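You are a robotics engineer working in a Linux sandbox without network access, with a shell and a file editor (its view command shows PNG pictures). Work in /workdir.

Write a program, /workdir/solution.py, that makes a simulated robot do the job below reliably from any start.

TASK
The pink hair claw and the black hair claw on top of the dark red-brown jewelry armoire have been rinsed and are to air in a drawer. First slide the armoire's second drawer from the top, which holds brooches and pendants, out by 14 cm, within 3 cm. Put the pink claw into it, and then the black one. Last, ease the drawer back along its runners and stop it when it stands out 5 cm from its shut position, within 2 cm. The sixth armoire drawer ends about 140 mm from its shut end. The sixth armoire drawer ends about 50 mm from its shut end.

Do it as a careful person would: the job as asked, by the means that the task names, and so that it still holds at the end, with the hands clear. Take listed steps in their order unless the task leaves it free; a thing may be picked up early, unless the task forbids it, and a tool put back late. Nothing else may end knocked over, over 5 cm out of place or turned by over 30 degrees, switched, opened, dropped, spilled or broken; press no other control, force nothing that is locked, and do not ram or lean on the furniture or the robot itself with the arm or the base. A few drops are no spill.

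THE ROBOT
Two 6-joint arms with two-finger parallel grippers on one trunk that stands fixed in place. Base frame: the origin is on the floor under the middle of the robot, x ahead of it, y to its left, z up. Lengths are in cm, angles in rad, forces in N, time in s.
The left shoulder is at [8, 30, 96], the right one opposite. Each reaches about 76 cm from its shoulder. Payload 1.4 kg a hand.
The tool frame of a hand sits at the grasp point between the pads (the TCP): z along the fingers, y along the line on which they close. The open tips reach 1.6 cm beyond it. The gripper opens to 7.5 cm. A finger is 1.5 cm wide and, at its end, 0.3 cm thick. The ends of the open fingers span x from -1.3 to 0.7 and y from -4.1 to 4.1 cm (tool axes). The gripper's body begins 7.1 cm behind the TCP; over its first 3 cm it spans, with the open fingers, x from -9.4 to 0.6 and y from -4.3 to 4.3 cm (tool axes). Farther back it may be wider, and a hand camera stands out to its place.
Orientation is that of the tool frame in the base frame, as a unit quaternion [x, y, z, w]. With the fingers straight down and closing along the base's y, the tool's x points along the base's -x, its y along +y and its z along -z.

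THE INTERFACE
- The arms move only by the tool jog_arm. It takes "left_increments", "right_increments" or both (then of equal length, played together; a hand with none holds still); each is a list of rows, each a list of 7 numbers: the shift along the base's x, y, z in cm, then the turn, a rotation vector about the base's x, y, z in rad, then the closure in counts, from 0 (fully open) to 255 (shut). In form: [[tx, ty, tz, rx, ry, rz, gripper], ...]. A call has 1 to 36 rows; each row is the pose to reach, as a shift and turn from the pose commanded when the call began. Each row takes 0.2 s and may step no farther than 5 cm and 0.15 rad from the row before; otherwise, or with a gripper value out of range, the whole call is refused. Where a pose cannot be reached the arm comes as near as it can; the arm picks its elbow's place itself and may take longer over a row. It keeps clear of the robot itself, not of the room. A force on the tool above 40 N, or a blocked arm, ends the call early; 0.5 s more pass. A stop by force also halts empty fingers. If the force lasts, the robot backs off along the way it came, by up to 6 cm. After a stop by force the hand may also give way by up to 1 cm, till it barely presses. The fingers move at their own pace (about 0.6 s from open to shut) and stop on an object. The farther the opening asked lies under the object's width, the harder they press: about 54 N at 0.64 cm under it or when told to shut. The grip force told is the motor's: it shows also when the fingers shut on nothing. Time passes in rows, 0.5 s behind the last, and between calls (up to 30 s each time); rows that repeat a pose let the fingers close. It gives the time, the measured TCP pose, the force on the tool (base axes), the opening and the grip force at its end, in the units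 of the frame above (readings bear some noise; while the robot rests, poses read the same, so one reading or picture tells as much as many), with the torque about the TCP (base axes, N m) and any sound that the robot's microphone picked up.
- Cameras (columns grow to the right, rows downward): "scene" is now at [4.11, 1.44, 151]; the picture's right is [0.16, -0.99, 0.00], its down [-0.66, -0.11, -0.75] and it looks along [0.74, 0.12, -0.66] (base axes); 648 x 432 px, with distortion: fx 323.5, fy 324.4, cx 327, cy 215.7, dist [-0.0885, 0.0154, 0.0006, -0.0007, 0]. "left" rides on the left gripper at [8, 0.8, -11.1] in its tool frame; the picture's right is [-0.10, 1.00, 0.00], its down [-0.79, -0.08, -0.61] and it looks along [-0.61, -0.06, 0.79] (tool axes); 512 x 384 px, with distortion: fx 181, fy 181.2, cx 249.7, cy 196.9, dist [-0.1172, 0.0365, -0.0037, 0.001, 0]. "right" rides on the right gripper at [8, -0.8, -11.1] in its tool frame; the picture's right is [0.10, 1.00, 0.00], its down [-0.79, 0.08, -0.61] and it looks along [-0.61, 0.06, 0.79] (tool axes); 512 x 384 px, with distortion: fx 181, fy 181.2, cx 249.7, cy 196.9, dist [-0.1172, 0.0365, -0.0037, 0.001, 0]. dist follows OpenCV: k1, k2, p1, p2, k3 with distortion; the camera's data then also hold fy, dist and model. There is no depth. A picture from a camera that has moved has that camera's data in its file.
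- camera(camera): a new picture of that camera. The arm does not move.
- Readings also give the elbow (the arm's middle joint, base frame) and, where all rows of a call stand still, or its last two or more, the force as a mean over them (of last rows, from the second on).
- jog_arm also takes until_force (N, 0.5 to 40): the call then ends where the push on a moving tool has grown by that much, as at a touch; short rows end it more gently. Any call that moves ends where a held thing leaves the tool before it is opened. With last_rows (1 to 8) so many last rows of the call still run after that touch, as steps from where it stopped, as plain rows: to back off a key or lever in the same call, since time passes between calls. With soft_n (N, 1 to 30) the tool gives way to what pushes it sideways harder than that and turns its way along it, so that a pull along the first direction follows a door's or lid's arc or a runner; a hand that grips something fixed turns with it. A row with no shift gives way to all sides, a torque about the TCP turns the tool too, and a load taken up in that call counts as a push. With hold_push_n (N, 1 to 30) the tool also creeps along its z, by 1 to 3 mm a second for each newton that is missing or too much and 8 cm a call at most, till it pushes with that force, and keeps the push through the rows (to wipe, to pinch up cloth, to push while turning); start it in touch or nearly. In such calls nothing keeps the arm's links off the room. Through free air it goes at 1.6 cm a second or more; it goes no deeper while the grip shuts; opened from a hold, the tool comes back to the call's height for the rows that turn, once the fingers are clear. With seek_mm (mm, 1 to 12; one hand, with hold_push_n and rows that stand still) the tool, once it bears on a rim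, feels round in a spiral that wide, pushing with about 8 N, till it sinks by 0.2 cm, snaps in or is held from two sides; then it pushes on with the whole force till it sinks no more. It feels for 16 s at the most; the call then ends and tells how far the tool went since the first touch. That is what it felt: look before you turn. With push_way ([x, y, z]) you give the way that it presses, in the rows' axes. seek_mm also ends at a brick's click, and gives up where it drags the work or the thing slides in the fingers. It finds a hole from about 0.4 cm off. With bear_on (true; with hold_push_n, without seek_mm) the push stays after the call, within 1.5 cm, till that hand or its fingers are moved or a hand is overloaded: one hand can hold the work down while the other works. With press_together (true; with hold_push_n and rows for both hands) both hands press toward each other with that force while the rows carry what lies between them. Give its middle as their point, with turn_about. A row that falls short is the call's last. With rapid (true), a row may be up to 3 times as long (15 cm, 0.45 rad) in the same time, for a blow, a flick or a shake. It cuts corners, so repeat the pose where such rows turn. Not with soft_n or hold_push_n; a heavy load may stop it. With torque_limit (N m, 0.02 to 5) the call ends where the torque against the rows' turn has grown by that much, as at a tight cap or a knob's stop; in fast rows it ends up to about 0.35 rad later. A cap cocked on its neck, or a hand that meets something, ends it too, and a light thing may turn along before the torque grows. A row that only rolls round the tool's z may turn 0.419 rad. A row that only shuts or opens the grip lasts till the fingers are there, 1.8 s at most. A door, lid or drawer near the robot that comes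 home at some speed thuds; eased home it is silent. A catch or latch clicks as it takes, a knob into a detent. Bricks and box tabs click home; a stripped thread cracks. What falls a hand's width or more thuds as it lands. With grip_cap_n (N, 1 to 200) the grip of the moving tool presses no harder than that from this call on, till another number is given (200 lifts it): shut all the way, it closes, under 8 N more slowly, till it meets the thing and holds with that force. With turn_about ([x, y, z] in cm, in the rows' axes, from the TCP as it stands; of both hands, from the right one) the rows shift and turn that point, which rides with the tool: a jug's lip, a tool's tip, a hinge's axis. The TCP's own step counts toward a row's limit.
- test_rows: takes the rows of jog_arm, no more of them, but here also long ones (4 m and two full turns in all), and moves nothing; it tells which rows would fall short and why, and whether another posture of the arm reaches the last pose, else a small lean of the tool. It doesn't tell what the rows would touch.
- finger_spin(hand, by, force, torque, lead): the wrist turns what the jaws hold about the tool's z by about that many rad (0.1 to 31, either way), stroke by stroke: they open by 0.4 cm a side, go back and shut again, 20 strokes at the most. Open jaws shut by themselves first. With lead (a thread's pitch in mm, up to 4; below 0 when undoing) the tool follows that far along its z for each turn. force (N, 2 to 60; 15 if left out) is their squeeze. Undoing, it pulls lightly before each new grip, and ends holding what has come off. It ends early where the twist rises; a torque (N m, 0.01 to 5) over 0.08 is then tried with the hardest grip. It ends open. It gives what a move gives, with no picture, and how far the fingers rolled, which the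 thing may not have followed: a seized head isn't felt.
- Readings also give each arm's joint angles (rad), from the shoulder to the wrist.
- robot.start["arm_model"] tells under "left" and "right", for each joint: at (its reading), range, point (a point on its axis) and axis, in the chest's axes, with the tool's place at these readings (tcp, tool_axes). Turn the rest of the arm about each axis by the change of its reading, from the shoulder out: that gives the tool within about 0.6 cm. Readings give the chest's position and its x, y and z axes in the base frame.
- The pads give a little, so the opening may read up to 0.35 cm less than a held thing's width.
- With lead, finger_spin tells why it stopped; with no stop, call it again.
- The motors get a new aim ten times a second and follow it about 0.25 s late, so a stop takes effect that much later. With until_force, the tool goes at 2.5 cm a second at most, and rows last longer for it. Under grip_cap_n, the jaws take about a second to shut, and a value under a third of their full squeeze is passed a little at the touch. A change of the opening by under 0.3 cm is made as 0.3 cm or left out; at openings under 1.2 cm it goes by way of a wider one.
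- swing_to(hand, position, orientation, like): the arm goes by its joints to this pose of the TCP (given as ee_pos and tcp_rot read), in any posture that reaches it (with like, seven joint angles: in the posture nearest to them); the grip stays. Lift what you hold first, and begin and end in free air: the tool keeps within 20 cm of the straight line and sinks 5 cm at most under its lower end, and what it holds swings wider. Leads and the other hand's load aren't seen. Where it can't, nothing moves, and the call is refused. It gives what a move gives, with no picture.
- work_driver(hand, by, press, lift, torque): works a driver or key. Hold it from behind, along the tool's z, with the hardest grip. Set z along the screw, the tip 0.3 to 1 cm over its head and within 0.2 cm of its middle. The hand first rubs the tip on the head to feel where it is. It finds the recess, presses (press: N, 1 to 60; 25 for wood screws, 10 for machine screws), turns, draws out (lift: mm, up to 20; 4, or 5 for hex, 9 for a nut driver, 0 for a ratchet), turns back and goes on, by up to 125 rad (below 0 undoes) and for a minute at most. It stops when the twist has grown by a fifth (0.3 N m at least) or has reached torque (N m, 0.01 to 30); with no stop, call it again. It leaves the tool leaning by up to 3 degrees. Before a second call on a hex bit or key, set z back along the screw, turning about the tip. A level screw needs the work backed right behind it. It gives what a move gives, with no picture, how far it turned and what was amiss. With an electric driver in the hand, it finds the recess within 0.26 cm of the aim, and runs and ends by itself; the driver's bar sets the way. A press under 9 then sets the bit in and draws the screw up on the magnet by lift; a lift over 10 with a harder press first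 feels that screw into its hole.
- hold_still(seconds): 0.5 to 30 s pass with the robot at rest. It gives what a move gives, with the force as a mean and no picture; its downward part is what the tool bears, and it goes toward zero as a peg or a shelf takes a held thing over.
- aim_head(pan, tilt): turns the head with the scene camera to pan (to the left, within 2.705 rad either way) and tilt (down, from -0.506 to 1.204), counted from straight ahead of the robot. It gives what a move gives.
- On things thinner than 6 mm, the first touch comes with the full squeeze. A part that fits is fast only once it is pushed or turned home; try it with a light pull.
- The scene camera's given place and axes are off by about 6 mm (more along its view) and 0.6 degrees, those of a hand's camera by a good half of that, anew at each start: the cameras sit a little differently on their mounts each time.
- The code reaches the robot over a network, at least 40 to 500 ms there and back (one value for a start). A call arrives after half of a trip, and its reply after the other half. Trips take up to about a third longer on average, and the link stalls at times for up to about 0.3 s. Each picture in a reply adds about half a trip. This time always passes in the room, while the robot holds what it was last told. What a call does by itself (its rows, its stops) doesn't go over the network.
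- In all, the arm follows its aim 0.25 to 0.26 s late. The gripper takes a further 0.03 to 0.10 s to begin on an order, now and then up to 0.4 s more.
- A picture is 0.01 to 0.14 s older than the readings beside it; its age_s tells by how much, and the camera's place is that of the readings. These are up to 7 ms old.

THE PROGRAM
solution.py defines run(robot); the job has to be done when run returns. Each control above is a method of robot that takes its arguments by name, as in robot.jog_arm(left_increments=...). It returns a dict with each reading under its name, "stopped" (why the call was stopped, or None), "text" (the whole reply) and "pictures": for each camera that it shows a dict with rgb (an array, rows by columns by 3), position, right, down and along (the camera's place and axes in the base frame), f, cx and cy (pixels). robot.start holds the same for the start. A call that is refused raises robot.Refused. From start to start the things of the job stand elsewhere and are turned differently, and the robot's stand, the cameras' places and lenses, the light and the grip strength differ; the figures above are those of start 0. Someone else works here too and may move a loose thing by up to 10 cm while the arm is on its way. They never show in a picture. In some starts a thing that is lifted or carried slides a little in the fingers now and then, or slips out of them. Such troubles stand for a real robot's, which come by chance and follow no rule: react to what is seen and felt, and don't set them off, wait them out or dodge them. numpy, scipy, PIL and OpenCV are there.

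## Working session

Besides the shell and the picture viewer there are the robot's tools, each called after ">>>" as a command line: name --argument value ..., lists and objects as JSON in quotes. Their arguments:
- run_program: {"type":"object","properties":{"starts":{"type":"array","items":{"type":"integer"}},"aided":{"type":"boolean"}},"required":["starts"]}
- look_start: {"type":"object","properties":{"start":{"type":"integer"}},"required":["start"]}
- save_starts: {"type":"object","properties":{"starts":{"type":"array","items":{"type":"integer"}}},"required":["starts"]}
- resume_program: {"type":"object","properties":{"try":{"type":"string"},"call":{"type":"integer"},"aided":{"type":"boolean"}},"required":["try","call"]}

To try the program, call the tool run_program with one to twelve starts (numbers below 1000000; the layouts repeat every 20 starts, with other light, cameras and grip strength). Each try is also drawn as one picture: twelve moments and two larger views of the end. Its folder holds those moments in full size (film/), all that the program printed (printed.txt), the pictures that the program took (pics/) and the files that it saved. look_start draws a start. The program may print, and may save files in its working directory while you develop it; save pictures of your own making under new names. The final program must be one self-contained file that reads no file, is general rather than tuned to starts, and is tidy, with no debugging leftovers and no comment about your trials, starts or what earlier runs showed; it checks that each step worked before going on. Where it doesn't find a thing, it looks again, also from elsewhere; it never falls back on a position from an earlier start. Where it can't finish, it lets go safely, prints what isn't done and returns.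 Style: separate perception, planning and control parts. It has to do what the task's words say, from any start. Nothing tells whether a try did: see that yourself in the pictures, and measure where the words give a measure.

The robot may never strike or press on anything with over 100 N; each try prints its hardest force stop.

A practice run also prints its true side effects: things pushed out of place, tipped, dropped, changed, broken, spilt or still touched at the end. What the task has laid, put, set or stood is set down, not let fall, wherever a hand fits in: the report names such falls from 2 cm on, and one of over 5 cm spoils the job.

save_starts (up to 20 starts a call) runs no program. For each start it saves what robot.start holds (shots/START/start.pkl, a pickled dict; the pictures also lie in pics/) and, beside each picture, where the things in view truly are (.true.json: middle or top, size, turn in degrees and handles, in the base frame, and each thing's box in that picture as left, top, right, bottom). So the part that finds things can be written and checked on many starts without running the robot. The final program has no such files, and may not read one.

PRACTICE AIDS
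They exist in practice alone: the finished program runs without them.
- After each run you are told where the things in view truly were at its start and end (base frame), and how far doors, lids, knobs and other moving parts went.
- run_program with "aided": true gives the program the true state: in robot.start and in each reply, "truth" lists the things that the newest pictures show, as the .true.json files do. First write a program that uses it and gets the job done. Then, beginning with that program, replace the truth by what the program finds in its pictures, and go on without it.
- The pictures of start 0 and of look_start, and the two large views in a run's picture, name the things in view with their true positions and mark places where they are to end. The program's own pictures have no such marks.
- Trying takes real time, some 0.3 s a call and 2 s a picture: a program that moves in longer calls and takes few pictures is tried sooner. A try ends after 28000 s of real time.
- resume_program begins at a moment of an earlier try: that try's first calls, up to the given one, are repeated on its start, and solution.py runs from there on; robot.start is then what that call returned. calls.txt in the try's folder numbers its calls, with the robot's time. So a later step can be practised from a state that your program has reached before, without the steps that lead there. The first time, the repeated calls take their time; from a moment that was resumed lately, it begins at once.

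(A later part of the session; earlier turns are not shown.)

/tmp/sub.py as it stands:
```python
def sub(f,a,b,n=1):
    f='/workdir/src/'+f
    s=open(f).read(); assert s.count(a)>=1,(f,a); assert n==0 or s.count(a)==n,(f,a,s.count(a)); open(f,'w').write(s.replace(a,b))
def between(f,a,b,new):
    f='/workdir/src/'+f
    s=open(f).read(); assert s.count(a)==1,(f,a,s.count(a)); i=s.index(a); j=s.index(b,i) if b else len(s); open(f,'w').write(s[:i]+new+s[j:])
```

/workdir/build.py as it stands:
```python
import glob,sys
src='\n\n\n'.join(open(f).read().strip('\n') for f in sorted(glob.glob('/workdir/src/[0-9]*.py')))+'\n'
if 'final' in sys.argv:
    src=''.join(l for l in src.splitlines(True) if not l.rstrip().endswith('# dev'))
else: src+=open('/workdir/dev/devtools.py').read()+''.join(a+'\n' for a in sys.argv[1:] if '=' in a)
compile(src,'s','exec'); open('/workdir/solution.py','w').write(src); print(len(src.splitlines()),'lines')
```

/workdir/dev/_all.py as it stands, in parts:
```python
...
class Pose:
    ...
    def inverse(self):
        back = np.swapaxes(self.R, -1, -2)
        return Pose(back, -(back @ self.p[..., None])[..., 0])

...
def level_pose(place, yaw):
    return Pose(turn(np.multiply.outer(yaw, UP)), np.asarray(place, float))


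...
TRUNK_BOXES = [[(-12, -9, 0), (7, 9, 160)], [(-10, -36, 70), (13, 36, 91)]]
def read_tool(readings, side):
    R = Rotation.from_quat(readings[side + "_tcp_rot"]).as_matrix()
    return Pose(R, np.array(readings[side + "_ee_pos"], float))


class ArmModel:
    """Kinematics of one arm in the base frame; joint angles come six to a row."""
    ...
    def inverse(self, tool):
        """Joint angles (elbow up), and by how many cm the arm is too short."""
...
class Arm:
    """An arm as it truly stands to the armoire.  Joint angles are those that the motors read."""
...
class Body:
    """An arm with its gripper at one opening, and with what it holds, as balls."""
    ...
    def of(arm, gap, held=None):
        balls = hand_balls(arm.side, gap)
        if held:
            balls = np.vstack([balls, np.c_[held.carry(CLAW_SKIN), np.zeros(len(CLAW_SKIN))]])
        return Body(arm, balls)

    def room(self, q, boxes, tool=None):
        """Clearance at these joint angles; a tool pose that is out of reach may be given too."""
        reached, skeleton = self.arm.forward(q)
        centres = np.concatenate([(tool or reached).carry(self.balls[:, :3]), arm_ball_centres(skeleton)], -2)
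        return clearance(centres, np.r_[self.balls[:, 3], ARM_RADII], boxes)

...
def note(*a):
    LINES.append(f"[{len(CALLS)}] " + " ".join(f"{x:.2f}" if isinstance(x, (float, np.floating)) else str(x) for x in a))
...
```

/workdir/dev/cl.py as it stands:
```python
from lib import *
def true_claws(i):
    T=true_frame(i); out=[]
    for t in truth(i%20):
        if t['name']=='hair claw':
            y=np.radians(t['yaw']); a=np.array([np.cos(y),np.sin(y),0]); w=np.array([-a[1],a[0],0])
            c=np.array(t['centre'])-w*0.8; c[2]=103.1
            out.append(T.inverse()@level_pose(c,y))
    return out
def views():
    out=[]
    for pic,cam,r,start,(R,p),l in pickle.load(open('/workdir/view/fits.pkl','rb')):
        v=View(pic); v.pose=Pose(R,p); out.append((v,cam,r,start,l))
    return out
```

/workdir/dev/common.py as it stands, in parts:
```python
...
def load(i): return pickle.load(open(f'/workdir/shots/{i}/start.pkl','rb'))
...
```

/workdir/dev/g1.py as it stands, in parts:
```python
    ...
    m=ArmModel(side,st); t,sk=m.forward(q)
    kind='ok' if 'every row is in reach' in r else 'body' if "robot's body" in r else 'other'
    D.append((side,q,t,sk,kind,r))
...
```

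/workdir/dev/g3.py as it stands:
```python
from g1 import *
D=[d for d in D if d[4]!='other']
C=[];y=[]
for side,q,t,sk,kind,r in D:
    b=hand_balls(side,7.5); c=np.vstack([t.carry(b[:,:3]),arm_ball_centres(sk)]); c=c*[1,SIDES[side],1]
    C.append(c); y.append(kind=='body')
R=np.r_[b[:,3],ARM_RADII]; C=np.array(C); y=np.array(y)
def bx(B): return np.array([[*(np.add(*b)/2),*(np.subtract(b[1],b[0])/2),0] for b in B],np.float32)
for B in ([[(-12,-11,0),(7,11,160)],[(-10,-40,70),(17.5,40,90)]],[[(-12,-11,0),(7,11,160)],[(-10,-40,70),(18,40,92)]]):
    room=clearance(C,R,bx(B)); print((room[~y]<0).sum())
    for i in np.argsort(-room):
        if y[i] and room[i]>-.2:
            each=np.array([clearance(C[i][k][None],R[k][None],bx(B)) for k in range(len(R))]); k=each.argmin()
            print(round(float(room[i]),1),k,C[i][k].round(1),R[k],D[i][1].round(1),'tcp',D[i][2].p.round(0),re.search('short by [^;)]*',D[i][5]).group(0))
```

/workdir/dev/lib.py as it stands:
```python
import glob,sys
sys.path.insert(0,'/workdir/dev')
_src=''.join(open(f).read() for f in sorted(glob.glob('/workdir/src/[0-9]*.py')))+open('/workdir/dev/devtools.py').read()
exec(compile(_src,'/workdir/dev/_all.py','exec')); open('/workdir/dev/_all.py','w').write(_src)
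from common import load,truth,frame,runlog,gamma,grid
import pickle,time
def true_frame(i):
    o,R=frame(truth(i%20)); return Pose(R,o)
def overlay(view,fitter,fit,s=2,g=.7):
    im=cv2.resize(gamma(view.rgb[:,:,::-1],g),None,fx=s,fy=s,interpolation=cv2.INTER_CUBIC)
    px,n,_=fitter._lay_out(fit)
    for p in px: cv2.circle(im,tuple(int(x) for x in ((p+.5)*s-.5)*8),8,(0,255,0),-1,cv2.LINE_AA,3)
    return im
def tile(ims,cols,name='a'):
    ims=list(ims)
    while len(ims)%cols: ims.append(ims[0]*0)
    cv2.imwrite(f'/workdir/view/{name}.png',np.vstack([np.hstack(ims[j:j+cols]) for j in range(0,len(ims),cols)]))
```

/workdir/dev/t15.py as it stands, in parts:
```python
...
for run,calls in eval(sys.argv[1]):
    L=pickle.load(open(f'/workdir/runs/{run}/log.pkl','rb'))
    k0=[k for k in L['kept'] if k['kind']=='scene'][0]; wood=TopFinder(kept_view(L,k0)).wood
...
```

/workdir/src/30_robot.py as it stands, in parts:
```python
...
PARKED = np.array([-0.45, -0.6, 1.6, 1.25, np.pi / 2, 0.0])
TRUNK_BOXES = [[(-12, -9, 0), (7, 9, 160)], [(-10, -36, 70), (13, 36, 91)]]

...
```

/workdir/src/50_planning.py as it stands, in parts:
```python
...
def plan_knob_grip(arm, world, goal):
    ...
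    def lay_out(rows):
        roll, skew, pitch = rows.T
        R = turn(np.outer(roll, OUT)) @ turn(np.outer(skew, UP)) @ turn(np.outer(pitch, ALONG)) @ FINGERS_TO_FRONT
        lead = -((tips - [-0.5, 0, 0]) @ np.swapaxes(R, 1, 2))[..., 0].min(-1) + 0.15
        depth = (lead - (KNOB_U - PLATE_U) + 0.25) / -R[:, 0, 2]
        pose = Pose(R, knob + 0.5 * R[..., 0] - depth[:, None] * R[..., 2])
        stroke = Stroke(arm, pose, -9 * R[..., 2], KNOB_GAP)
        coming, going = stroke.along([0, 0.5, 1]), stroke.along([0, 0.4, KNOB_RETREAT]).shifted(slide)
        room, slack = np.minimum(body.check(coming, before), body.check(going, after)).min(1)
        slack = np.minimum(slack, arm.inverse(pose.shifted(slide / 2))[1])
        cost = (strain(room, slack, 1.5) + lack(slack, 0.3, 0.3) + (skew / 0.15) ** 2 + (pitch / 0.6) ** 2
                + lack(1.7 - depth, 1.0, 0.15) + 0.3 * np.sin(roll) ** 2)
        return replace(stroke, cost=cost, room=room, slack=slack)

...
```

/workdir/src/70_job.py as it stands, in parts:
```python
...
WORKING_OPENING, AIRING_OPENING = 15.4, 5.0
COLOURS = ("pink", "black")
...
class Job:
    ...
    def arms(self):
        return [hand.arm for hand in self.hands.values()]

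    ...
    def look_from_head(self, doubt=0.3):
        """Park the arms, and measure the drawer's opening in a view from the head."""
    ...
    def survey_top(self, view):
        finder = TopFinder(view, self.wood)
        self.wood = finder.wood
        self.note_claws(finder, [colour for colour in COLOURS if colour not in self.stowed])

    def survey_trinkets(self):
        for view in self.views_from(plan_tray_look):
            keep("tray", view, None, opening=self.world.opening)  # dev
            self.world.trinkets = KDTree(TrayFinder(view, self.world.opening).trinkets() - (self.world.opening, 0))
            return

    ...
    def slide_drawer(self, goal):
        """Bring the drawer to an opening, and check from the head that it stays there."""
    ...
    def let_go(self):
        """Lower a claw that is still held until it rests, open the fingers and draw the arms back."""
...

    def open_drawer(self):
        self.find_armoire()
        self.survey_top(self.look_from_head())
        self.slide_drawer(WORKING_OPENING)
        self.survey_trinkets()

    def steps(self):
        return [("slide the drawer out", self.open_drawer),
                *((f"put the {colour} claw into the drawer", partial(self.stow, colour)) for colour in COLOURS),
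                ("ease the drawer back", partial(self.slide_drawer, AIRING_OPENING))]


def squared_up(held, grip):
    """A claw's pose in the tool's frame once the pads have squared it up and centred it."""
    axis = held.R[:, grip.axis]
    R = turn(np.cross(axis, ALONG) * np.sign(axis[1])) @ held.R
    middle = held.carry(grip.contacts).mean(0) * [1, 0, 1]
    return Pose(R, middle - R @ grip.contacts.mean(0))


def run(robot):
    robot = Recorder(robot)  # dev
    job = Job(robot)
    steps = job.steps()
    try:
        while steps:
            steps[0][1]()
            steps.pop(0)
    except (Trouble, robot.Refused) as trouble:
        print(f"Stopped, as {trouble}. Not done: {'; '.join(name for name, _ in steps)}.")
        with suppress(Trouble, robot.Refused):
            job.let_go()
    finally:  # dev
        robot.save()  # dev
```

```bash
cd /workdir/dev; export OMP_NUM_THREADS=1 OPENBLAS_NUM_THREADS=1; python3 p1.py "range(20)" > /tmp/before.txt; python3 - <<'E'
from sub import *
sub('30_robot.py','TRUNK_BOXES = [[(-12, -9, 0), (7, 9, 160)], [(-10, -36, 70), (13, 36, 91)]]','TRUNK_BOXES = [[(-12, -11, 0), (7, 11, 160)], [(-10, -40, 70), (17.5, 40, 90)]]')
between('70_job.py','    def open_drawer(self):','\n\ndef squared_up','''    def open_drawer(self):
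        self.survey_top(self.look_from_head())
        self.slide_drawer(WORKING_OPENING)
        self.survey_trinkets()

    def steps(self):
        return [("find the armoire", self.find_armoire),
                ("slide the drawer out", self.open_drawer),
                *((f"put the {colour} claw into the drawer", partial(self.stow, colour)) for colour in COLOURS),
                ("ease the drawer back", partial(self.slide_drawer, AIRING_OPENING))]

    def carry_out(self, step):
        """Do a step.  After trouble, begin it once more with empty hands and parked arms."""
        try:
            step()
        except (Trouble, self.robot.Refused):
            note("RETRY", traceback.format_exc()[-200:])  # dev
            self.let_go()
            step()
''')
sub('70_job.py','            steps[0][1]()\n','            job.carry_out(steps[0][1])\n')
E
python3 p1.py "range(20)" > /tmp/after.txt; paste -d'\n' /tmp/before.txt /tmp/after.txt
```

```text
0 l c1.4 r1.2 s0.12 p73 az176 y-14 route6.0/6.0 | l c1.5 r1.2 s0.15 p71 az170 y-26 route5.9/6.0 |
0 l c1.4 r1.2 s0.12 p73 az176 y-14 route6.0/6.0 | l c1.5 r1.2 s0.15 p71 az170 y-26 route1.4/6.0 |
1 l c0.6 r1.2 s0.27 p81 az-179 y7 route4.3/6.0 | r c0.4 r1.2 s0.29 p90 az-180 y6 route1.4/6.0 |
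1 l c0.6 r1.2 s0.27 p81 az-179 y7 route4.3/6.0 | r c0.5 r1.2 s0.39 p84 az-177 y24 route1.2/6.0 |
2 l c0.6 r1.2 s0.24 p80 az177 y-16 route6.0/6.0 | l c0.7 r1.2 s0.22 p81 az175 y-27 route5.8/6.0 |
2 l c0.6 r1.2 s0.24 p80 az177 y-16 route6.0/6.0 | l c0.7 r1.2 s0.22 p81 az175 y-27 route3.4/6.0 |
3 l c0.6 r1.2 s0.27 p80 az-179 y3 route6.0/6.0 | l c0.6 r1.2 s0.27 p80 az-179 y3 route2.1/6.0 |
3 l c0.6 r1.2 s0.27 p80 az-179 y3 route5.5/6.0 | l c0.6 r1.2 s0.27 p80 az-179 y3 route2.4/6.0 |
4 l c0.5 r1.2 s0.21 p87 az180 y-6 route6.0/6.0 | l c0.5 r1.2 s0.29 p84 az-180 y1 route4.8/6.0 |
4 l c0.5 r1.2 s0.21 p87 az180 y-6 route6.0/6.0 | l c0.5 r1.2 s0.29 p84 az-180 y1 route1.9/6.0 |
5 l c0.6 r1.2 s0.27 p80 az-179 y3 route6.0/6.0 | l c0.6 r1.2 s0.27 p80 az-179 y3 route2.1/6.0 |
5 l c0.6 r1.2 s0.27 p80 az-179 y3 route5.5/6.0 | l c0.6 r1.2 s0.27 p80 az-179 y3 route2.4/6.0 |
6 l c0.5 r1.2 s0.27 p82 az-180 y1 route6.0/6.0 | l c0.5 r1.2 s0.27 p81 az-180 y1 route5.1/6.0 |
6 l c0.5 r1.2 s0.27 p82 az-180 y1 route6.0/6.0 | l c0.5 r1.2 s0.27 p81 az-180 y1 route2.8/6.0 |
7 l c1.2 r1.2 s0.18 p80 az-168 y49 route3.7/6.0 | l c2.4 r1.2 s0.41 p54 az-175 y7 route1.2/6.0 |
7 l c9.4 r0.9 s0.26 p75 az-162 y74 route3.7/6.0 | l c2.8 r1.2 s0.52 p48 az-174 y6 route3.8/6.0 |
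8 l c0.8 r1.2 s0.18 p80 az-179 y8 route6.0/6.0 | l c1.0 r1.2 s0.13 p80 az-174 y30 route1.2/6.0 |
8 l c0.8 r1.2 s0.18 p80 az-179 y8 route6.0/6.0 | l c1.0 r1.2 s0.13 p79 az-174 y27 route2.2/6.0 |
9 l c0.5 r1.2 s0.27 p82 az-180 y1 route6.0/6.0 | l c0.5 r1.2 s0.27 p81 az-180 y1 route5.1/6.0 |
9 l c0.5 r1.2 s0.27 p82 az-180 y1 route6.0/6.0 | l c0.5 r1.2 s0.27 p81 az-180 y1 route2.8/6.0 |
10 l c1.8 r1.2 s0.14 p80 az-162 y60 route4.2/6.0 | l c2.4 r1.2 s0.32 p54 az-175 y7 route1.2/6.0 |
10 l c9.5 r0.9 s0.18 p75 az-162 y74 route3.9/6.0 | l c2.8 r1.2 s0.44 p48 az-174 y6 route3.8/6.0 |
11 l c0.6 r1.2 s0.27 p80 az-179 y3 route6.0/6.0 | l c0.6 r1.2 s0.27 p80 az-179 y3 route2.1/6.0 |
11 l c0.6 r1.2 s0.27 p80 az-179 y3 route5.4/6.0 | l c0.6 r1.2 s0.27 p80 az-179 y3 route2.4/6.0 |
12 l c0.6 r1.2 s0.27 p80 az-180 y1 route6.0/6.0 | l c0.6 r1.2 s0.27 p79 az-180 y1 route3.5/6.0 |
12 l c0.6 r1.2 s0.27 p80 az-180 y1 route6.0/6.0 | l c0.6 r1.2 s0.27 p79 az-180 y1 route2.9/6.0 |
13 l c0.6 r1.2 s0.27 p80 az-179 y3 route6.0/6.0 | l c0.6 r1.2 s0.27 p80 az-179 y3 route2.1/6.0 |
13 l c0.6 r1.2 s0.27 p80 az-179 y3 route5.5/6.0 | l c0.6 r1.2 s0.27 p80 az-179 y3 route2.4/6.0 |
14 l c0.8 r1.2 s0.18 p80 az-179 y8 route6.0/6.0 | l c1.0 r1.2 s0.13 p80 az-174 y30 route1.2/6.0 |
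14 l c0.8 r1.2 s0.18 p80 az-179 y8 route6.0/6.0 | l c1.0 r1.2 s0.13 p79 az-174 y27 route2.2/6.0 |
15 l c0.5 r1.2 s0.21 p87 az180 y-6 route6.0/6.0 | l c0.5 r1.2 s0.29 p84 az-180 y1 route4.8/6.0 |
15 l c0.5 r1.2 s0.21 p87 az180 y-6 route6.0/6.0 | l c0.5 r1.2 s0.29 p84 az-180 y1 route1.9/6.0 |
16 l c0.8 r1.2 s0.23 p80 az-174 y33 route3.5/6.0 | l c2.4 r1.2 s0.54 p54 az-175 y6 route1.2/6.0 |
16 l c9.0 r0.9 s0.16 p74 az177 y71 route3.8/6.0 | l c2.8 r1.2 s0.64 p48 az-174 y6 route3.8/6.0 |
17 l c0.5 r1.2 s0.27 p82 az180 y-1 route6.0/6.0 | l c0.5 r1.2 s0.27 p81 az180 y-1 route6.0/6.0 |
17 l c0.5 r1.2 s0.27 p82 az180 y-1 route6.0/6.0 | l c0.5 r1.2 s0.27 p81 az180 y-1 route4.4/6.0 |
18 l c1.8 r1.2 s0.14 p80 az-162 y60 route4.0/6.0 | l c2.4 r1.2 s0.32 p54 az-175 y7 route1.2/6.0 |
18 l c9.5 r0.9 s0.17 p75 az-162 y74 route4.1/6.0 | l c2.8 r1.2 s0.44 p48 az-174 y6 route3.8/6.0 |
19 l c0.6 r1.2 s0.24 p80 az177 y-16 route6.0/6.0 | l c0.7 r1.2 s0.22 p81 az175 y-27 route5.8/6.0 |
19 l c0.6 r1.2 s0.24 p80 az177 y-16 route6.0/6.0 | l c0.7 r1.2 s0.22 p81 az175 y-27 route3.4/6.0 |
```

```bash
cd /workdir/dev; export OMP_NUM_THREADS=1 OPENBLAS_NUM_THREADS=1; for r in 0.6 0.5; do sed -i "s/^KNOB_RETREAT = .*/KNOB_RETREAT = $r/" ../src/50_planning.py; sed -i 's/stroke.along(\[0, 0.4, KNOB_RETREAT\])/stroke.along([0, 0.25, KNOB_RETREAT])/' ../src/50_planning.py; echo $r; python3 p1.py "(7,10,16,18,0,1,8)"; done; grep -n "knob" ../runs/0{18,19,20,21}*/notes.txt | grep -v "y-\?[0-9] \|y-\?[12][0-9] " | cut -c9-120
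```

```text
0.6
7 l c9.5 r0.9 s0.23 p74 az-170 y73 route3.9/6.0 | l c2.8 r1.2 s0.52 p48 az-175 y6 route3.8/6.0 |
10 l c10.2 r0.9 s0.20 p75 az-162 y74 route4.2/6.0 | l c2.8 r1.2 s0.44 p48 az-174 y6 route3.8/6.0 |
16 l c6.9 r0.9 s0.11 p80 az-170 y-35 route3.6/6.0 | l c2.8 r1.2 s0.64 p48 az-174 y6 route3.8/6.0 |
18 l c10.4 r0.9 s0.27 p76 az-155 y75 route3.9/6.0 | l c2.8 r1.2 s0.44 p48 az-174 y6 route3.8/6.0 |
0 l c1.2 r1.2 s0.12 p79 az172 y-36 route6.0/6.0 | l c1.5 r1.2 s0.15 p71 az170 y-26 route1.4/6.0 |
1 l c0.6 r1.2 s0.27 p81 az-179 y7 route4.3/6.0 | r c0.5 r1.2 s0.39 p84 az-177 y24 route1.2/6.0 |
8 l c0.7 r1.2 s0.23 p79 az-179 y3 route6.0/6.0 | l c1.0 r1.2 s0.13 p79 az-174 y27 route2.2/6.0 |
0.5
7 l c9.0 r0.9 s0.12 p74 az-175 y71 route4.2/6.0 | l c2.8 r1.2 s0.52 p48 az-175 y6 route3.8/6.0 |
10 l c10.1 r0.9 s0.22 p75 az-160 y74 route4.2/6.0 | l c2.8 r1.2 s0.44 p48 az-174 y6 route3.8/6.0 |
16 l c4.8 r1.0 s0.11 p82 az-172 y-19 route3.4/6.0 | l c2.8 r1.2 s0.64 p48 az-174 y6 route3.8/6.0 |
18 l c10.1 r0.9 s0.22 p75 az-160 y74 route4.2/6.0 | l c2.8 r1.2 s0.44 p48 az-174 y6 route3.8/6.0 |
0 l c1.1 r1.2 s0.13 p79 az175 y-26 route6.0/6.0 | l c1.5 r1.2 s0.15 p71 az170 y-26 route1.4/6.0 |
1 l c0.6 r1.2 s0.27 p81 az-179 y7 route4.3/6.0 | r c0.5 r1.2 s0.39 p84 az-177 y24 route1.2/6.0 |
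8 l c0.7 r1.2 s0.26 p78 az-180 y1 route6.0/6.0 | l c1.0 r1.2 s0.13 p79 az-174 y27 route2.2/6.0 |
018_start20/notes.txt:15:[4] knob l c1.1 r1.2 s0.14 p80 az172 y-38 at[ 0.2  0.2 87.5]
018_start20/notes.txt:133:[76] knob l c1.5 r1.1 s0.14 p80 az169 y-46 at[15.7  0.2 87.6]
018_start23/notes.txt:132:[76] knob r c2.1 r1.2 s0.13 p81 az-167 y-54 at[15.4  0.6 88.2]
018_start25/notes.txt:130:[74] knob r c4.5 r1.0 s0.09 p81 az-167 y-66 at[15.5  0.6 88.1]
018_start26/notes.txt:132:[77] knob l c1.0 r1.2 s0.21 p83 az168 y-57 at[15.5  0.3 87.6]
019_start27/notes.txt:15:[4] knob r c4.9 r0.8 s0.46 p78 az-145 y70 at[ 0.6  0.1 87.8]
019_start34/notes.txt:139:[84] knob l c1.0 r1.2 s0.14 p80 az-174 y31 at[15.7 -0.2 87.5]
020_start30/notes.txt:15:[4] knob l c1.7 r1.2 s0.18 p79 az-161 y60 at[ 0.3 -0.2 87.7]
020_start36/notes.txt:15:[4] knob l c0.8 r1.2 s0.23 p80 az-173 y36 at[ 0.2 -0.2 87.5]
020_start38/notes.txt:15:[4] knob l c2.4 r1.2 s0.21 p76 az-151 y63 at[ 0.3  0.  87.8]
020_start39/notes.txt:130:[72] knob l c0.9 r1.2 s0.20 p80 az173 y-36 at[15.8  0.2 87.5]
021_start207/notes.txt:15:[4] knob l c1.3 r1.2 s0.18 p81 az-167 y54 at[ 0.2 -0.2 87.6]
021_start207/notes.txt:132:[74] knob l c1.2 r1.2 s0.18 p80 az-168 y50 at[15.7 -0.2 87.6]
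021_start679/notes.txt:134:[77] knob l c0.8 r1.2 s0.20 p80 az174 y-33 at[15.7  0.2 87.5]
```

```bash
cd /workdir/dev; export OMP_NUM_THREADS=1 OPENBLAS_NUM_THREADS=1; sed -i "s/^KNOB_RETREAT = .*/KNOB_RETREAT = 0.6/" ../src/50_planning.py; sed -i 's/stroke.along(\[0, 0.25, KNOB_RETREAT\])/stroke.along([0, 0.3, KNOB_RETREAT])/' ../src/50_planning.py; sed -i 's/^for B in .*/for B in ([[(-12,-11,0),(7,11,160)],[(-10,-40,70),(17,40,86)],[(-10,-40,70),(14.5,40,91)]],[[(-12,-11,0),(7,11,160)],[(-10,-40,70),(17,40,87.5)],[(-10,-40,70),(14.5,40,91)]]):/' g3.py; python3 g3.py; python3 - <<'E'
from sub import *
sub('30_robot.py','[(-10, -40, 70), (17.5, 40, 90)]]','[(-10, -40, 70), (17, 40, 86.5)], [(-10, -40, 70), (14.5, 40, 91)]]')
E
python3 p1.py "(7,10,16,18,0,1,8)"
```

```text
68
3.2 27 [16.9 16.5 94. ] 0.65 [ 1.1 -0.6  2.5  0.9  2.2  0.3] tcp [ 20. -20.  94.] short by 4.0 cm and 0.175 rad
1.0 34 [18.7 27.3 86.9] 0.95 [0.6 0.2 2.4 1.  2.3 0.1] tcp [21. 33. 88.] short by 1.0 cm and 0.105 rad
-0.0 44 [18.3 27.3 86. ] 1.3 [0.7 0.3 2.5 1.1 2.6 0.7] tcp [20. 34. 88.] short by 4.1 cm and 0.436 rad
82
3.2 27 [16.9 16.5 94. ] 0.65 [ 1.1 -0.6  2.5  0.9  2.2  0.3] tcp [ 20. -20.  94.] short by 4.0 cm and 0.175 rad
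0.4 44 [18.7 25.7 87.7] 1.3 [0.6 0.2 2.4 1.  2.3 0.1] tcp [21. 33. 88.] short by 1.0 cm and 0.105 rad
7 l c2.6 r1.2 s0.21 p76 az-151 y63 route4.0/6.0 | l c2.5 r1.2 s0.43 p52 az-176 y5 route1.2/6.0 |
10 l c2.6 r1.2 s0.24 p76 az-151 y63 route4.1/6.0 | l c2.5 r1.2 s0.35 p52 az-176 y5 route1.2/6.0 |
16 l c2.6 r1.2 s0.21 p76 az-151 y63 route4.1/6.0 | l c2.5 r1.2 s0.56 p52 az-176 y5 route1.2/6.0 |
18 l c2.6 r1.2 s0.24 p76 az-151 y63 route4.1/6.0 | l c2.5 r1.2 s0.35 p52 az-176 y5 route1.2/6.0 |
0 l c1.2 r1.2 s0.12 p79 az172 y-36 route6.0/6.0 | l c1.5 r1.2 s0.15 p71 az170 y-26 route1.9/6.0 |
1 l c0.6 r1.2 s0.27 p81 az-179 y7 route4.3/6.0 | r c0.5 r1.2 s0.32 p86 az-179 y11 route1.2/6.0 |
8 l c0.7 r1.2 s0.23 p79 az-180 y2 route6.0/6.0 | l c1.0 r1.2 s0.13 p79 az-175 y26 route1.8/6.0 |
```

```bash
cd /workdir/dev; export OMP_NUM_THREADS=1 OPENBLAS_NUM_THREADS=1; python3 - <<'E'
from lib import *
boxes=np.array([[*(np.add(*b)/2),*(np.subtract(b[1],b[0])/2),0] for b in TRUNK_BOXES],np.float32)
for run,n in (('021_start207',76),('020_start36',18)):
    L=pickle.load(open(f'/workdir/runs/{run}/log.pkl','rb')); m=ArmModel('left',L['start'])
    r=L['calls'][n-1][2]; q=m.inverse(read_tool(r,'left'))[0]
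    print(run,"robot's body" in r['text'],Body.of(Arm('left',m,level_pose((0,0,0),0),np.zeros(6)),4.4).room(q,boxes))
E
cd ..; python3 build.py
```

```text
021_start207 True -1.3330436
020_start36 True -0.8548111
1804 lines
```

>>> run_program --starts '[207,816,930,1058,1121,1200,1314]' --aided true

```text
start 207: the program ran to its end; ended at 417 s after 148 calls; force stops 0; side effects: none; picture: runs/023_start207/film.png
truly, at the start (base frame, cm): sixth armoire drawer middle [66.4, 23.5, 86.4], slid to 0.0 (shut 0.0, open 20.0); hair claw middle [60.4, 40.8, 105.2], turned 174.0 degrees; hair claw middle [59.0, 4.1, 105.2], turned 36.0 degrees; deodorant stick cap middle [64.2, -37.9, 82.1], turned -98.0 degrees; face wash tube middle [29.8, 57.7, 81.7], turned -60.0 degrees; deodorant stick middle [64.2, -37.9, 74.7], turned -98.0 degrees; body mist bottle cap middle [64.0, -45.8, 79.9], turned -90.0 degrees; body mist bottle middle [64.0, -45.8, 73.0], turned -90.0 degrees; scrunchie middle [68.3, -36.2, 104.1]; antacid bottle cap middle [65.0, -51.4, 82.1], turned -100.0 degrees; green bubble bath bottle flip top middle [37.3, 63.1, 83.0], turned to -0.0 degrees (shut 0.0, open 150.0); glass dish middle [68.0, -28.3, 68.7], turned -90.0 degrees; scrunchie middle [12.6, 56.5, 73.6]; bubble bath bottle middle [37.4, 63.2, 77.5], turned -48.0 degrees; antacid bottle middle [65.0, -51.4, 74.4], turned -100.0 degrees; pink hair claw jaw middle [60.6, 42.4, 104.4], turned to -0.0 degrees (shut 0.0, open 45.0)
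truly, at the end (base frame, cm): sixth armoire drawer middle [61.3, 23.2, 86.4], slid to 5.14 (shut 0.0, open 20.0); hair claw middle [58.7, 26.8, 86.2], turned -167.0 degrees; hair claw middle [59.8, 18.7, 86.2], turned 8.0 degrees; face wash tube middle [29.8, 57.7, 81.7], turned -60.0 degrees; blue lotion bottle pump middle [32.4, 68.7, 86.8], slid to -0.0 (shut 0.0, open 1.2); round hairbrush middle [24.8, 63.1, 79.2], turned -90.0 degrees; green bubble bath bottle flip top middle [37.3, 63.1, 83.0], turned to -0.0 degrees (shut 0.0, open 150.0)
truly, parts that move: sixth armoire drawer slides from 0 (shut) to 200 (open) mm: 0 at the start, 0 to 170.9 on the way, 51.4 at the end; green bubble bath bottle flip top turns from 0 (shut) to 150 (open) degrees: -0 at the start, -0 to -0 on the way, -0 at the end; pink hair claw jaw turns from 0 (shut) to 45 (open) degrees: -0 at the start, -0 to 45 on the way, -0 at the end; relief valve lever turns from 0 (shut) to 50 (open) degrees: -0 at the start, -0 to -0 on the way, -0 at the end; blue lotion bottle pump slides from 0 (shut) to 12 (open) mm: -0 at the start, -0 to -0 on the way, -0 at the end; top armoire drawer slides from 0 (shut) to 200 (open) mm: 0 at the start, 0 to 0 on the way, 0 at the end; fifth armoire drawer slides from 0 (shut) to 200 (open) mm: 0 at the start, 0 to 0 on the way, 0 at the end; black hair claw jaw turns from 0 (shut) to 45 (open) degrees: -0 at the start, -0 to -0 on the way, -0 at the end
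calls 148 wall 705

start 816: the program ran to its end; ended at 331 s after 112 calls; force stops 0; side effects: none; picture: runs/023_start816/film.png
truly, at the start (base frame, cm): sixth armoire drawer middle [66.4, 18.5, 86.4], slid to 0.0 (shut 0.0, open 20.0); hair claw middle [63.2, 36.3, 105.2], turned -22.0 degrees; hair claw middle [57.3, 18.2, 105.2], turned 59.0 degrees; face wash tube middle [29.8, 52.7, 81.7], turned -60.0 degrees; deodorant stick cap middle [64.2, -42.9, 82.1], turned -98.0 degrees; green bubble bath bottle flip top middle [37.3, 58.1, 83.0], turned to -0.0 degrees (shut 0.0, open 150.0); round hairbrush middle [24.8, 58.1, 79.2], turned -90.0 degrees; deodorant stick middle [64.2, -42.9, 74.7], turned -98.0 degrees; bubble bath bottle middle [37.4, 58.2, 77.5], turned -48.0 degrees; scrunchie middle [12.6, 51.5, 73.6]; shower caddy middle [29.1, 60.2, 80.7], turned -48.0 degrees; body mist bottle cap middle [64.0, -50.8, 79.9], turned -90.0 degrees; scrunchie middle [68.3, -41.2, 104.1]; black hair claw jaw middle [58.7, 17.4, 104.4], turned to -0.0 degrees (shut 0.0, open 45.0); glass dish middle [68.0, -33.3, 68.7], turned -90.0 degrees; body mist bottle middle [64.0, -50.8, 73.0], turned -90.0 degrees
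truly, at the end (base frame, cm): sixth armoire drawer middle [61.5, 18.2, 86.4], slid to 4.98 (shut 0.0, open 20.0); hair claw middle [60.5, 23.0, 86.2], turned 74.0 degrees; relief valve lever middle [48.2, 64.2, 98.5], turned to -0.0 degrees (shut 0.0, open 50.0); blue lotion bottle pump middle [32.4, 63.7, 86.8], slid to -0.0 (shut 0.0, open 1.2); face wash tube middle [29.8, 52.7, 81.7], turned -60.0 degrees; round hairbrush middle [24.8, 58.1, 79.2], turned -90.0 degrees; green bubble bath bottle flip top middle [37.3, 58.1, 83.0], turned to -0.0 degrees (shut 0.0, open 150.0); witch hazel bottle cap middle [20.0, 62.8, 82.2], turned -60.0 degrees
truly, parts that move: sixth armoire drawer slides from 0 (shut) to 200 (open) mm: 0 at the start, 0 to 156.2 on the way, 49.8 at the end; green bubble bath bottle flip top turns from 0 (shut) to 150 (open) degrees: -0 at the start, -0 to -0 on the way, -0 at the end; black hair claw jaw turns from 0 (shut) to 45 (open) degrees: -0 at the start, -0 to -0 on the way, -0 at the end; relief valve lever turns from 0 (shut) to 50 (open) degrees: -0 at the start, -0 to -0 on the way, -0 at the end; pink hair claw jaw turns from 0 (shut) to 45 (open) degrees: -0 at the start, -0 to -0 on the way, -0 at the end; blue lotion bottle pump slides from 0 (shut) to 12 (open) mm: -0 at the start, -0 to -0 on the way, -0 at the end; top armoire drawer slides from 0 (shut) to 200 (open) mm: 0 at the start, 0 to 0 on the way, 0 at the end; fifth armoire drawer slides from 0 (shut) to 200 (open) mm: 0 at the start, 0 to 0 on the way, 0 at the end
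calls 112 wall 559

start 930: the program ran to its end; ended at 221 s after 88 calls; force stops 0; side effects: none; picture: runs/023_start930/film.png
truly, at the start (base frame, cm): sixth armoire drawer middle [66.4, 28.5, 86.4], slid to 0.0 (shut 0.0, open 20.0); hair claw middle [56.4, 47.2, 105.2], turned 4.0 degrees; hair claw middle [63.7, 13.2, 105.2], turned -17.0 degrees; deodorant stick cap middle [64.2, -32.9, 82.1], turned -98.0 degrees; deodorant stick middle [64.2, -32.9, 74.7], turned -98.0 degrees; body mist bottle middle [64.0, -40.8, 73.0], turned -90.0 degrees; face wash tube middle [29.8, 62.7, 81.7], turned -60.0 degrees; antacid bottle middle [65.0, -46.4, 74.4], turned -100.0 degrees; pink hair claw jaw middle [56.6, 45.5, 104.4], turned to -0.0 degrees (shut 0.0, open 45.0); toner bottle cap middle [65.5, -53.5, 84.0], turned -90.0 degrees; glass dish middle [68.0, -23.3, 68.7], turned -90.0 degrees; foot soak box middle [73.0, -39.3, 75.9], turned -96.0 degrees; top armoire drawer middle [67.5, 28.6, 93.9], slid to 0.0 (shut 0.0, open 20.0); toner bottle middle [65.5, -53.5, 75.7], turned -90.0 degrees; fifth armoire drawer middle [66.4, 28.5, 77.0], slid to 0.0 (shut 0.0, open 20.0); scrunchie middle [12.6, 61.5, 73.6]
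truly, at the end (base frame, cm): sixth armoire drawer middle [61.7, 28.2, 86.4], slid to 4.74 (shut 0.0, open 20.0); hair claw middle [60.2, 34.0, 86.2], turned 9.0 degrees; hair claw middle [61.5, 24.0, 86.2], turned 5.0 degrees; face wash tube middle [29.8, 62.7, 81.7], turned -60.0 degrees
truly, parts that move: sixth armoire drawer slides from 0 (shut) to 200 (open) mm: 0 at the start, 0 to 156.6 on the way, 47.4 at the end; pink hair claw jaw turns from 0 (shut) to 45 (open) degrees: -0 at the start, -0 to -0 on the way, -0 at the end; top armoire drawer slides from 0 (shut) to 200 (open) mm: 0 at the start, 0 to 0 on the way, 0 at the end; fifth armoire drawer slides from 0 (shut) to 200 (open) mm: 0 at the start, 0 to 0 on the way, 0 at the end; black hair claw jaw turns from 0 (shut) to 45 (open) degrees: -0 at the start, -0 to -0 on the way, -0 at the end; armoire lid turns from 0 (shut) to 88 (open) degrees: -0 at the start, -0 to -0 on the way, -0 at the end; fourth armoire drawer slides from 0 (shut) to 200 (open) mm: 0 at the start, 0 to 0 on the way, 0 at the end; third armoire drawer slides from 0 (shut) to 200 (open) mm: 0 at the start, 0 to 0 on the way, 0 at the end
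calls 88 wall 367

start 1058: the program ran to its end; ended at 219 s after 88 calls; force stops 0; side effects: none; picture: runs/023_start1058/film.png
truly, at the start (base frame, cm): sixth armoire drawer middle [66.4, 28.5, 86.4], slid to 0.0 (shut 0.0, open 20.0); hair claw middle [61.8, 37.9, 105.2], turned -81.0 degrees; hair claw middle [67.1, 18.8, 105.2], turned 4.0 degrees; deodorant stick cap middle [64.2, -32.9, 82.1], turned -98.0 degrees; body mist bottle cap middle [64.0, -40.8, 79.9], turned -90.0 degrees; deodorant stick middle [64.2, -32.9, 74.7], turned -98.0 degrees; antacid bottle cap middle [65.0, -46.4, 82.1], turned -100.0 degrees; body mist bottle middle [64.0, -40.8, 73.0], turned -90.0 degrees; scrunchie middle [68.3, -31.2, 104.1]; antacid bottle middle [65.0, -46.4, 74.4], turned -100.0 degrees; face wash tube middle [29.8, 62.7, 81.7], turned -60.0 degrees; pink hair claw jaw middle [60.2, 37.7, 104.4], turned to -0.0 degrees (shut 0.0, open 45.0); toner bottle cap middle [65.5, -53.5, 84.0], turned -90.0 degrees; glass dish middle [68.0, -23.3, 68.7], turned -90.0 degrees; scrunchie middle [70.0, -42.3, 103.6]; foot soak box middle [73.0, -39.3, 75.9], turned -96.0 degrees
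truly, at the end (base frame, cm): sixth armoire drawer middle [61.4, 28.2, 86.4], slid to 5.08 (shut 0.0, open 20.0); hair claw middle [61.2, 24.2, 86.2], turned 5.0 degrees; face wash tube middle [29.8, 62.7, 81.7], turned -60.0 degrees
truly, parts that move: sixth armoire drawer slides from 0 (shut) to 200 (open) mm: 0 at the start, 0 to 156.3 on the way, 50.8 at the end; pink hair claw jaw turns from 0 (shut) to 45 (open) degrees: -0 at the start, -0 to -0 on the way, -0 at the end; top armoire drawer slides from 0 (shut) to 200 (open) mm: 0 at the start, 0 to 0 on the way, 0 at the end; fifth armoire drawer slides from 0 (shut) to 200 (open) mm: 0 at the start, 0 to 0 on the way, 0 at the end; black hair claw jaw turns from 0 (shut) to 45 (open) degrees: -0 at the start, -0 to -0 on the way, -0 at the end; armoire lid turns from 0 (shut) to 88 (open) degrees: -0 at the start, -0 to -0 on the way, -0 at the end; fourth armoire drawer slides from 0 (shut) to 200 (open) mm: 0 at the start, 0 to 0 on the way, 0 at the end; third armoire drawer slides from 0 (shut) to 200 (open) mm: 0 at the start, 0 to 0 on the way, 0 at the end
calls 88 wall 366

start 1121: the program ran to its end; ended at 254 s after 90 calls; force stops 0; side effects: none; picture: runs/023_start1121/film.png
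truly, at the start (base frame, cm): sixth armoire drawer middle [76.4, 18.5, 86.4], slid to 0.0 (shut 0.0, open 20.0); hair claw middle [71.6, 21.4, 105.2], turned 89.0 degrees; hair claw middle [68.6, 5.7, 105.2], turned 94.0 degrees; face wash tube middle [39.8, 52.7, 81.7], turned -60.0 degrees; round hairbrush middle [34.8, 58.1, 79.2], turned -90.0 degrees; green bubble bath bottle flip top middle [47.3, 58.1, 83.0], turned to -0.0 degrees (shut 0.0, open 150.0); scrunchie middle [22.6, 51.5, 73.6]; bubble bath bottle middle [47.4, 58.2, 77.5], turned -48.0 degrees; shower caddy middle [39.1, 60.2, 80.7], turned -48.0 degrees; deodorant stick cap middle [74.2, -42.9, 82.1], turned -98.0 degrees; pink hair claw jaw middle [73.3, 21.4, 104.4], turned to -0.0 degrees (shut 0.0, open 45.0); hair roller middle [38.9, 43.7, 52.7], turned -90.0 degrees; top armoire drawer middle [77.5, 18.6, 93.9], slid to 0.0 (shut 0.0, open 20.0); deodorant stick middle [74.2, -42.9, 74.7], turned -98.0 degrees; fifth armoire drawer middle [76.4, 18.5, 77.0], slid to 0.0 (shut 0.0, open 20.0); hair roller middle [33.8, 46.5, 52.7], turned -90.0 degrees
truly, at the end (base frame, cm): sixth armoire drawer middle [71.4, 18.2, 86.4], slid to 5.03 (shut 0.0, open 20.0); hair claw middle [71.1, 13.5, 86.2], turned 97.0 degrees; hair claw middle [69.6, 23.1, 86.2], turned 86.0 degrees; round hairbrush middle [34.8, 58.1, 79.2], turned -90.0 degrees; face wash tube middle [39.8, 52.7, 81.7], turned -60.0 degrees; witch hazel bottle cap middle [30.0, 62.8, 82.2], turned -60.0 degrees; blue lotion bottle pump middle [42.4, 63.7, 86.8], slid to -0.0 (shut 0.0, open 1.2); scrunchie middle [22.6, 51.5, 73.6]; green bubble bath bottle flip top middle [47.3, 58.1, 83.0], turned to -0.0 degrees (shut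 0.0, open 150.0)
truly, parts that move: sixth armoire drawer slides from 0 (shut) to 200 (open) mm: 0 at the start, 0 to 154.7 on the way, 50.3 at the end; green bubble bath bottle flip top turns from 0 (shut) to 150 (open) degrees: -0 at the start, -0 to -0 on the way, -0 at the end; pink hair claw jaw turns from 0 (shut) to 45 (open) degrees: -0 at the start, -0 to -0 on the way, -0 at the end; top armoire drawer slides from 0 (shut) to 200 (open) mm: 0 at the start, 0 to 0 on the way, 0 at the end; fifth armoire drawer slides from 0 (shut) to 200 (open) mm: 0 at the start, 0 to 0 on the way, 0 at the end; blue lotion bottle pump slides from 0 (shut) to 12 (open) mm: -0 at the start, -0 to -0 on the way, -0 at the end; black hair claw jaw turns from 0 (shut) to 45 (open) degrees: -0 at the start, -0 to -0 on the way, -0 at the end; fourth armoire drawer slides from 0 (shut) to 200 (open) mm: 0 at the start, 0 to 0 on the way, 0 at the end
calls 90 wall 422

start 1200: the program ran to its end; ended at 293 s after 110 calls; force stops 0; side effects: claw was dropped, not set down; hair claw was let fall 11 cm into its place; picture: runs/023_start1200/film.png
truly, at the start (base frame, cm): sixth armoire drawer middle [60.1, -12.7, 86.4], slid to 0.0 (shut 0.0, open 20.0); hair claw middle [47.6, -14.5, 105.2], turned 137.0 degrees; hair claw middle [58.8, -10.2, 105.2], turned 114.0 degrees; face wash tube middle [58.3, 37.4, 81.7], turned -105.0 degrees; scrunchie middle [45.4, 48.7, 73.6]; round hairbrush middle [58.6, 44.8, 79.2], turned -135.0 degrees; glass dish middle [24.5, -50.4, 68.7], turned -135.0 degrees; conditioner bottle middle [29.7, -65.1, 76.4], turned -131.0 degrees; green bubble bath bottle flip top middle [67.5, 35.9, 83.0], turned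 to -0.0 degrees (shut 0.0, open 150.0); witch hazel bottle cap middle [58.6, 51.4, 82.2], turned -105.0 degrees; shower caddy middle [63.1, 43.2, 80.7], turned -93.0 degrees; bubble bath bottle middle [67.6, 35.9, 77.5], turned -93.0 degrees; witch hazel bottle middle [58.6, 51.4, 77.5], turned -105.0 degrees; armoire side door middle [53.1, -33.2, 62.3], turned to 0.0 degrees (shut 0.0, open 95.0); cologne bottle middle [61.1, -33.2, 110.0], turned -127.0 degrees; pink hair claw jaw middle [48.8, -13.2, 104.4], turned to -0.0 degrees (shut 0.0, open 45.0)
truly, at the end (base frame, cm): sixth armoire drawer middle [56.2, -9.2, 86.4], slid to 5.2 (shut 0.0, open 20.0); hair claw middle [53.5, -12.3, 84.8], turned 148.0 degrees; scrunchie middle [19.1, -56.2, 104.1]; back scrubber middle [28.3, -68.6, 114.5], turned -125.0 degrees; toothpaste tube middle [22.6, -72.8, 110.2], turned -135.0 degrees; cologne bottle cap middle [61.1, -33.2, 116.6], turned -127.0 degrees; cologne bottle middle [61.1, -33.2, 110.0], turned -127.0 degrees; woven basket middle [21.9, -76.4, 111.6], turned -135.0 degrees; deodorant stick cap middle [15.1, -54.5, 82.1], turned -143.0 degrees; body mist bottle cap middle [24.2, -78.6, 117.1], turned -135.0 degrees; polish remover bottle middle [18.0, -77.4, 110.5], turned -135.0 degrees; hot line valve middle [64.0, -47.3, 126.4], turned to 90.0 degrees (shut 0.0, open 90.0)
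truly, parts that move: sixth armoire drawer slides from 0 (shut) to 200 (open) mm: 0 at the start, 0 to 154.2 on the way, 52 at the end; green bubble bath bottle flip top turns from 0 (shut) to 150 (open) degrees: -0 at the start, -0 to -0 on the way, -0 at the end; armoire side door turns from 0 (shut) to 95 (open) degrees: 0 at the start, 0 to 0 on the way, 0 at the end; pink hair claw jaw turns from 0 (shut) to 45 (open) degrees: -0 at the start, -0 to -0 on the way, -0 at the end; top armoire drawer slides from 0 (shut) to 200 (open) mm: 0 at the start, 0 to 0 on the way, 0 at the end; fifth armoire drawer slides from 0 (shut) to 200 (open) mm: 0 at the start, 0 to 0 on the way, 0 at the end; armoire lid turns from 0 (shut) to 88 (open) degrees: -0 at the start, -0 to -0 on the way, -0 at the end; fourth armoire drawer slides from 0 (shut) to 200 (open) mm: 0 at the start, 0 to 0 on the way, 0 at the end
calls 110 wall 493

start 1314: the program ran to its end; ended at 226 s after 96 calls; force stops 0; side effects: none; picture: runs/023_start1314/film.png
truly, at the start (base frame, cm): sixth armoire drawer middle [60.1, -19.7, 86.4], slid to 0.0 (shut 0.0, open 20.0); hair claw middle [66.3, -5.4, 105.2], turned 167.0 degrees; hair claw middle [62.1, -21.0, 105.2], turned 58.0 degrees; scrunchie middle [45.4, 41.7, 73.6]; face wash tube middle [58.3, 30.3, 81.7], turned -105.0 degrees; round hairbrush middle [58.6, 37.7, 79.2], turned -135.0 degrees; shower caddy middle [63.1, 36.1, 80.7], turned -93.0 degrees; green bubble bath bottle flip top middle [67.5, 28.9, 83.0], turned to -0.0 degrees (shut 0.0, open 150.0); deodorant stick cap middle [15.1, -61.6, 82.1], turned -143.0 degrees; glass dish middle [24.5, -57.5, 68.7], turned -135.0 degrees; blue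 lotion bottle pump middle [67.9, 36.3, 86.8], slid to -0.0 (shut 0.0, open 1.2); bubble bath bottle middle [67.6, 28.8, 77.5], turned -93.0 degrees; lotion bottle middle [67.9, 35.8, 78.3], turned -93.0 degrees; deodorant stick middle [15.1, -61.6, 74.7], turned -143.0 degrees; micellar water bottle cap middle [68.5, 43.3, 83.6], turned -105.0 degrees; micellar water bottle middle [68.5, 43.3, 78.3], turned -105.0 degrees
truly, at the end (base frame, cm): sixth armoire drawer middle [56.3, -16.4, 86.4], slid to 5.09 (shut 0.0, open 20.0); hair claw middle [59.4, -13.1, 86.2], turned 137.0 degrees; hair claw middle [53.1, -19.8, 86.2], turned 53.0 degrees; scrunchie middle [19.1, -63.3, 104.1]; cologne bottle cap middle [61.1, -40.3, 116.6], turned -127.0 degrees; back scrubber middle [28.3, -75.7, 114.5], turned -125.0 degrees; cologne bottle middle [61.1, -40.3, 110.0], turned -127.0 degrees; toothpaste tube middle [22.6, -79.9, 110.2], turned -135.0 degrees; deodorant stick cap middle [15.1, -61.6, 82.1], turned -143.0 degrees; hot line valve middle [64.0, -54.4, 126.4], turned to 90.0 degrees (shut 0.0, open 90.0); brooch middle [48.2, -21.3, 84.5], turned 91.0 degrees
truly, parts that move: sixth armoire drawer slides from 0 (shut) to 200 (open) mm: 0 at the start, 0 to 154.1 on the way, 50.9 at the end; green bubble bath bottle flip top turns from 0 (shut) to 150 (open) degrees: -0 at the start, -0 to -0 on the way, -0 at the end; blue lotion bottle pump slides from 0 (shut) to 12 (open) mm: -0 at the start, -0 to -0 on the way, -0 at the end; armoire side door turns from 0 (shut) to 95 (open) degrees: 0 at the start, 0 to 0 on the way, 0 at the end; top armoire drawer slides from 0 (shut) to 200 (open) mm: 0 at the start, 0 to 0 on the way, 0 at the end; fifth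 armoire drawer slides from 0 (shut) to 200 (open) mm: 0 at the start, 0 to 0 on the way, 0 at the end; armoire lid turns from 0 (shut) to 88 (open) degrees: -0 at the start, -0 to -0 on the way, -0 at the end; black hair claw jaw turns from 0 (shut) to 45 (open) degrees: -0 at the start, -0 to -0 on the way, -0 at the end
calls 96 wall 387
```

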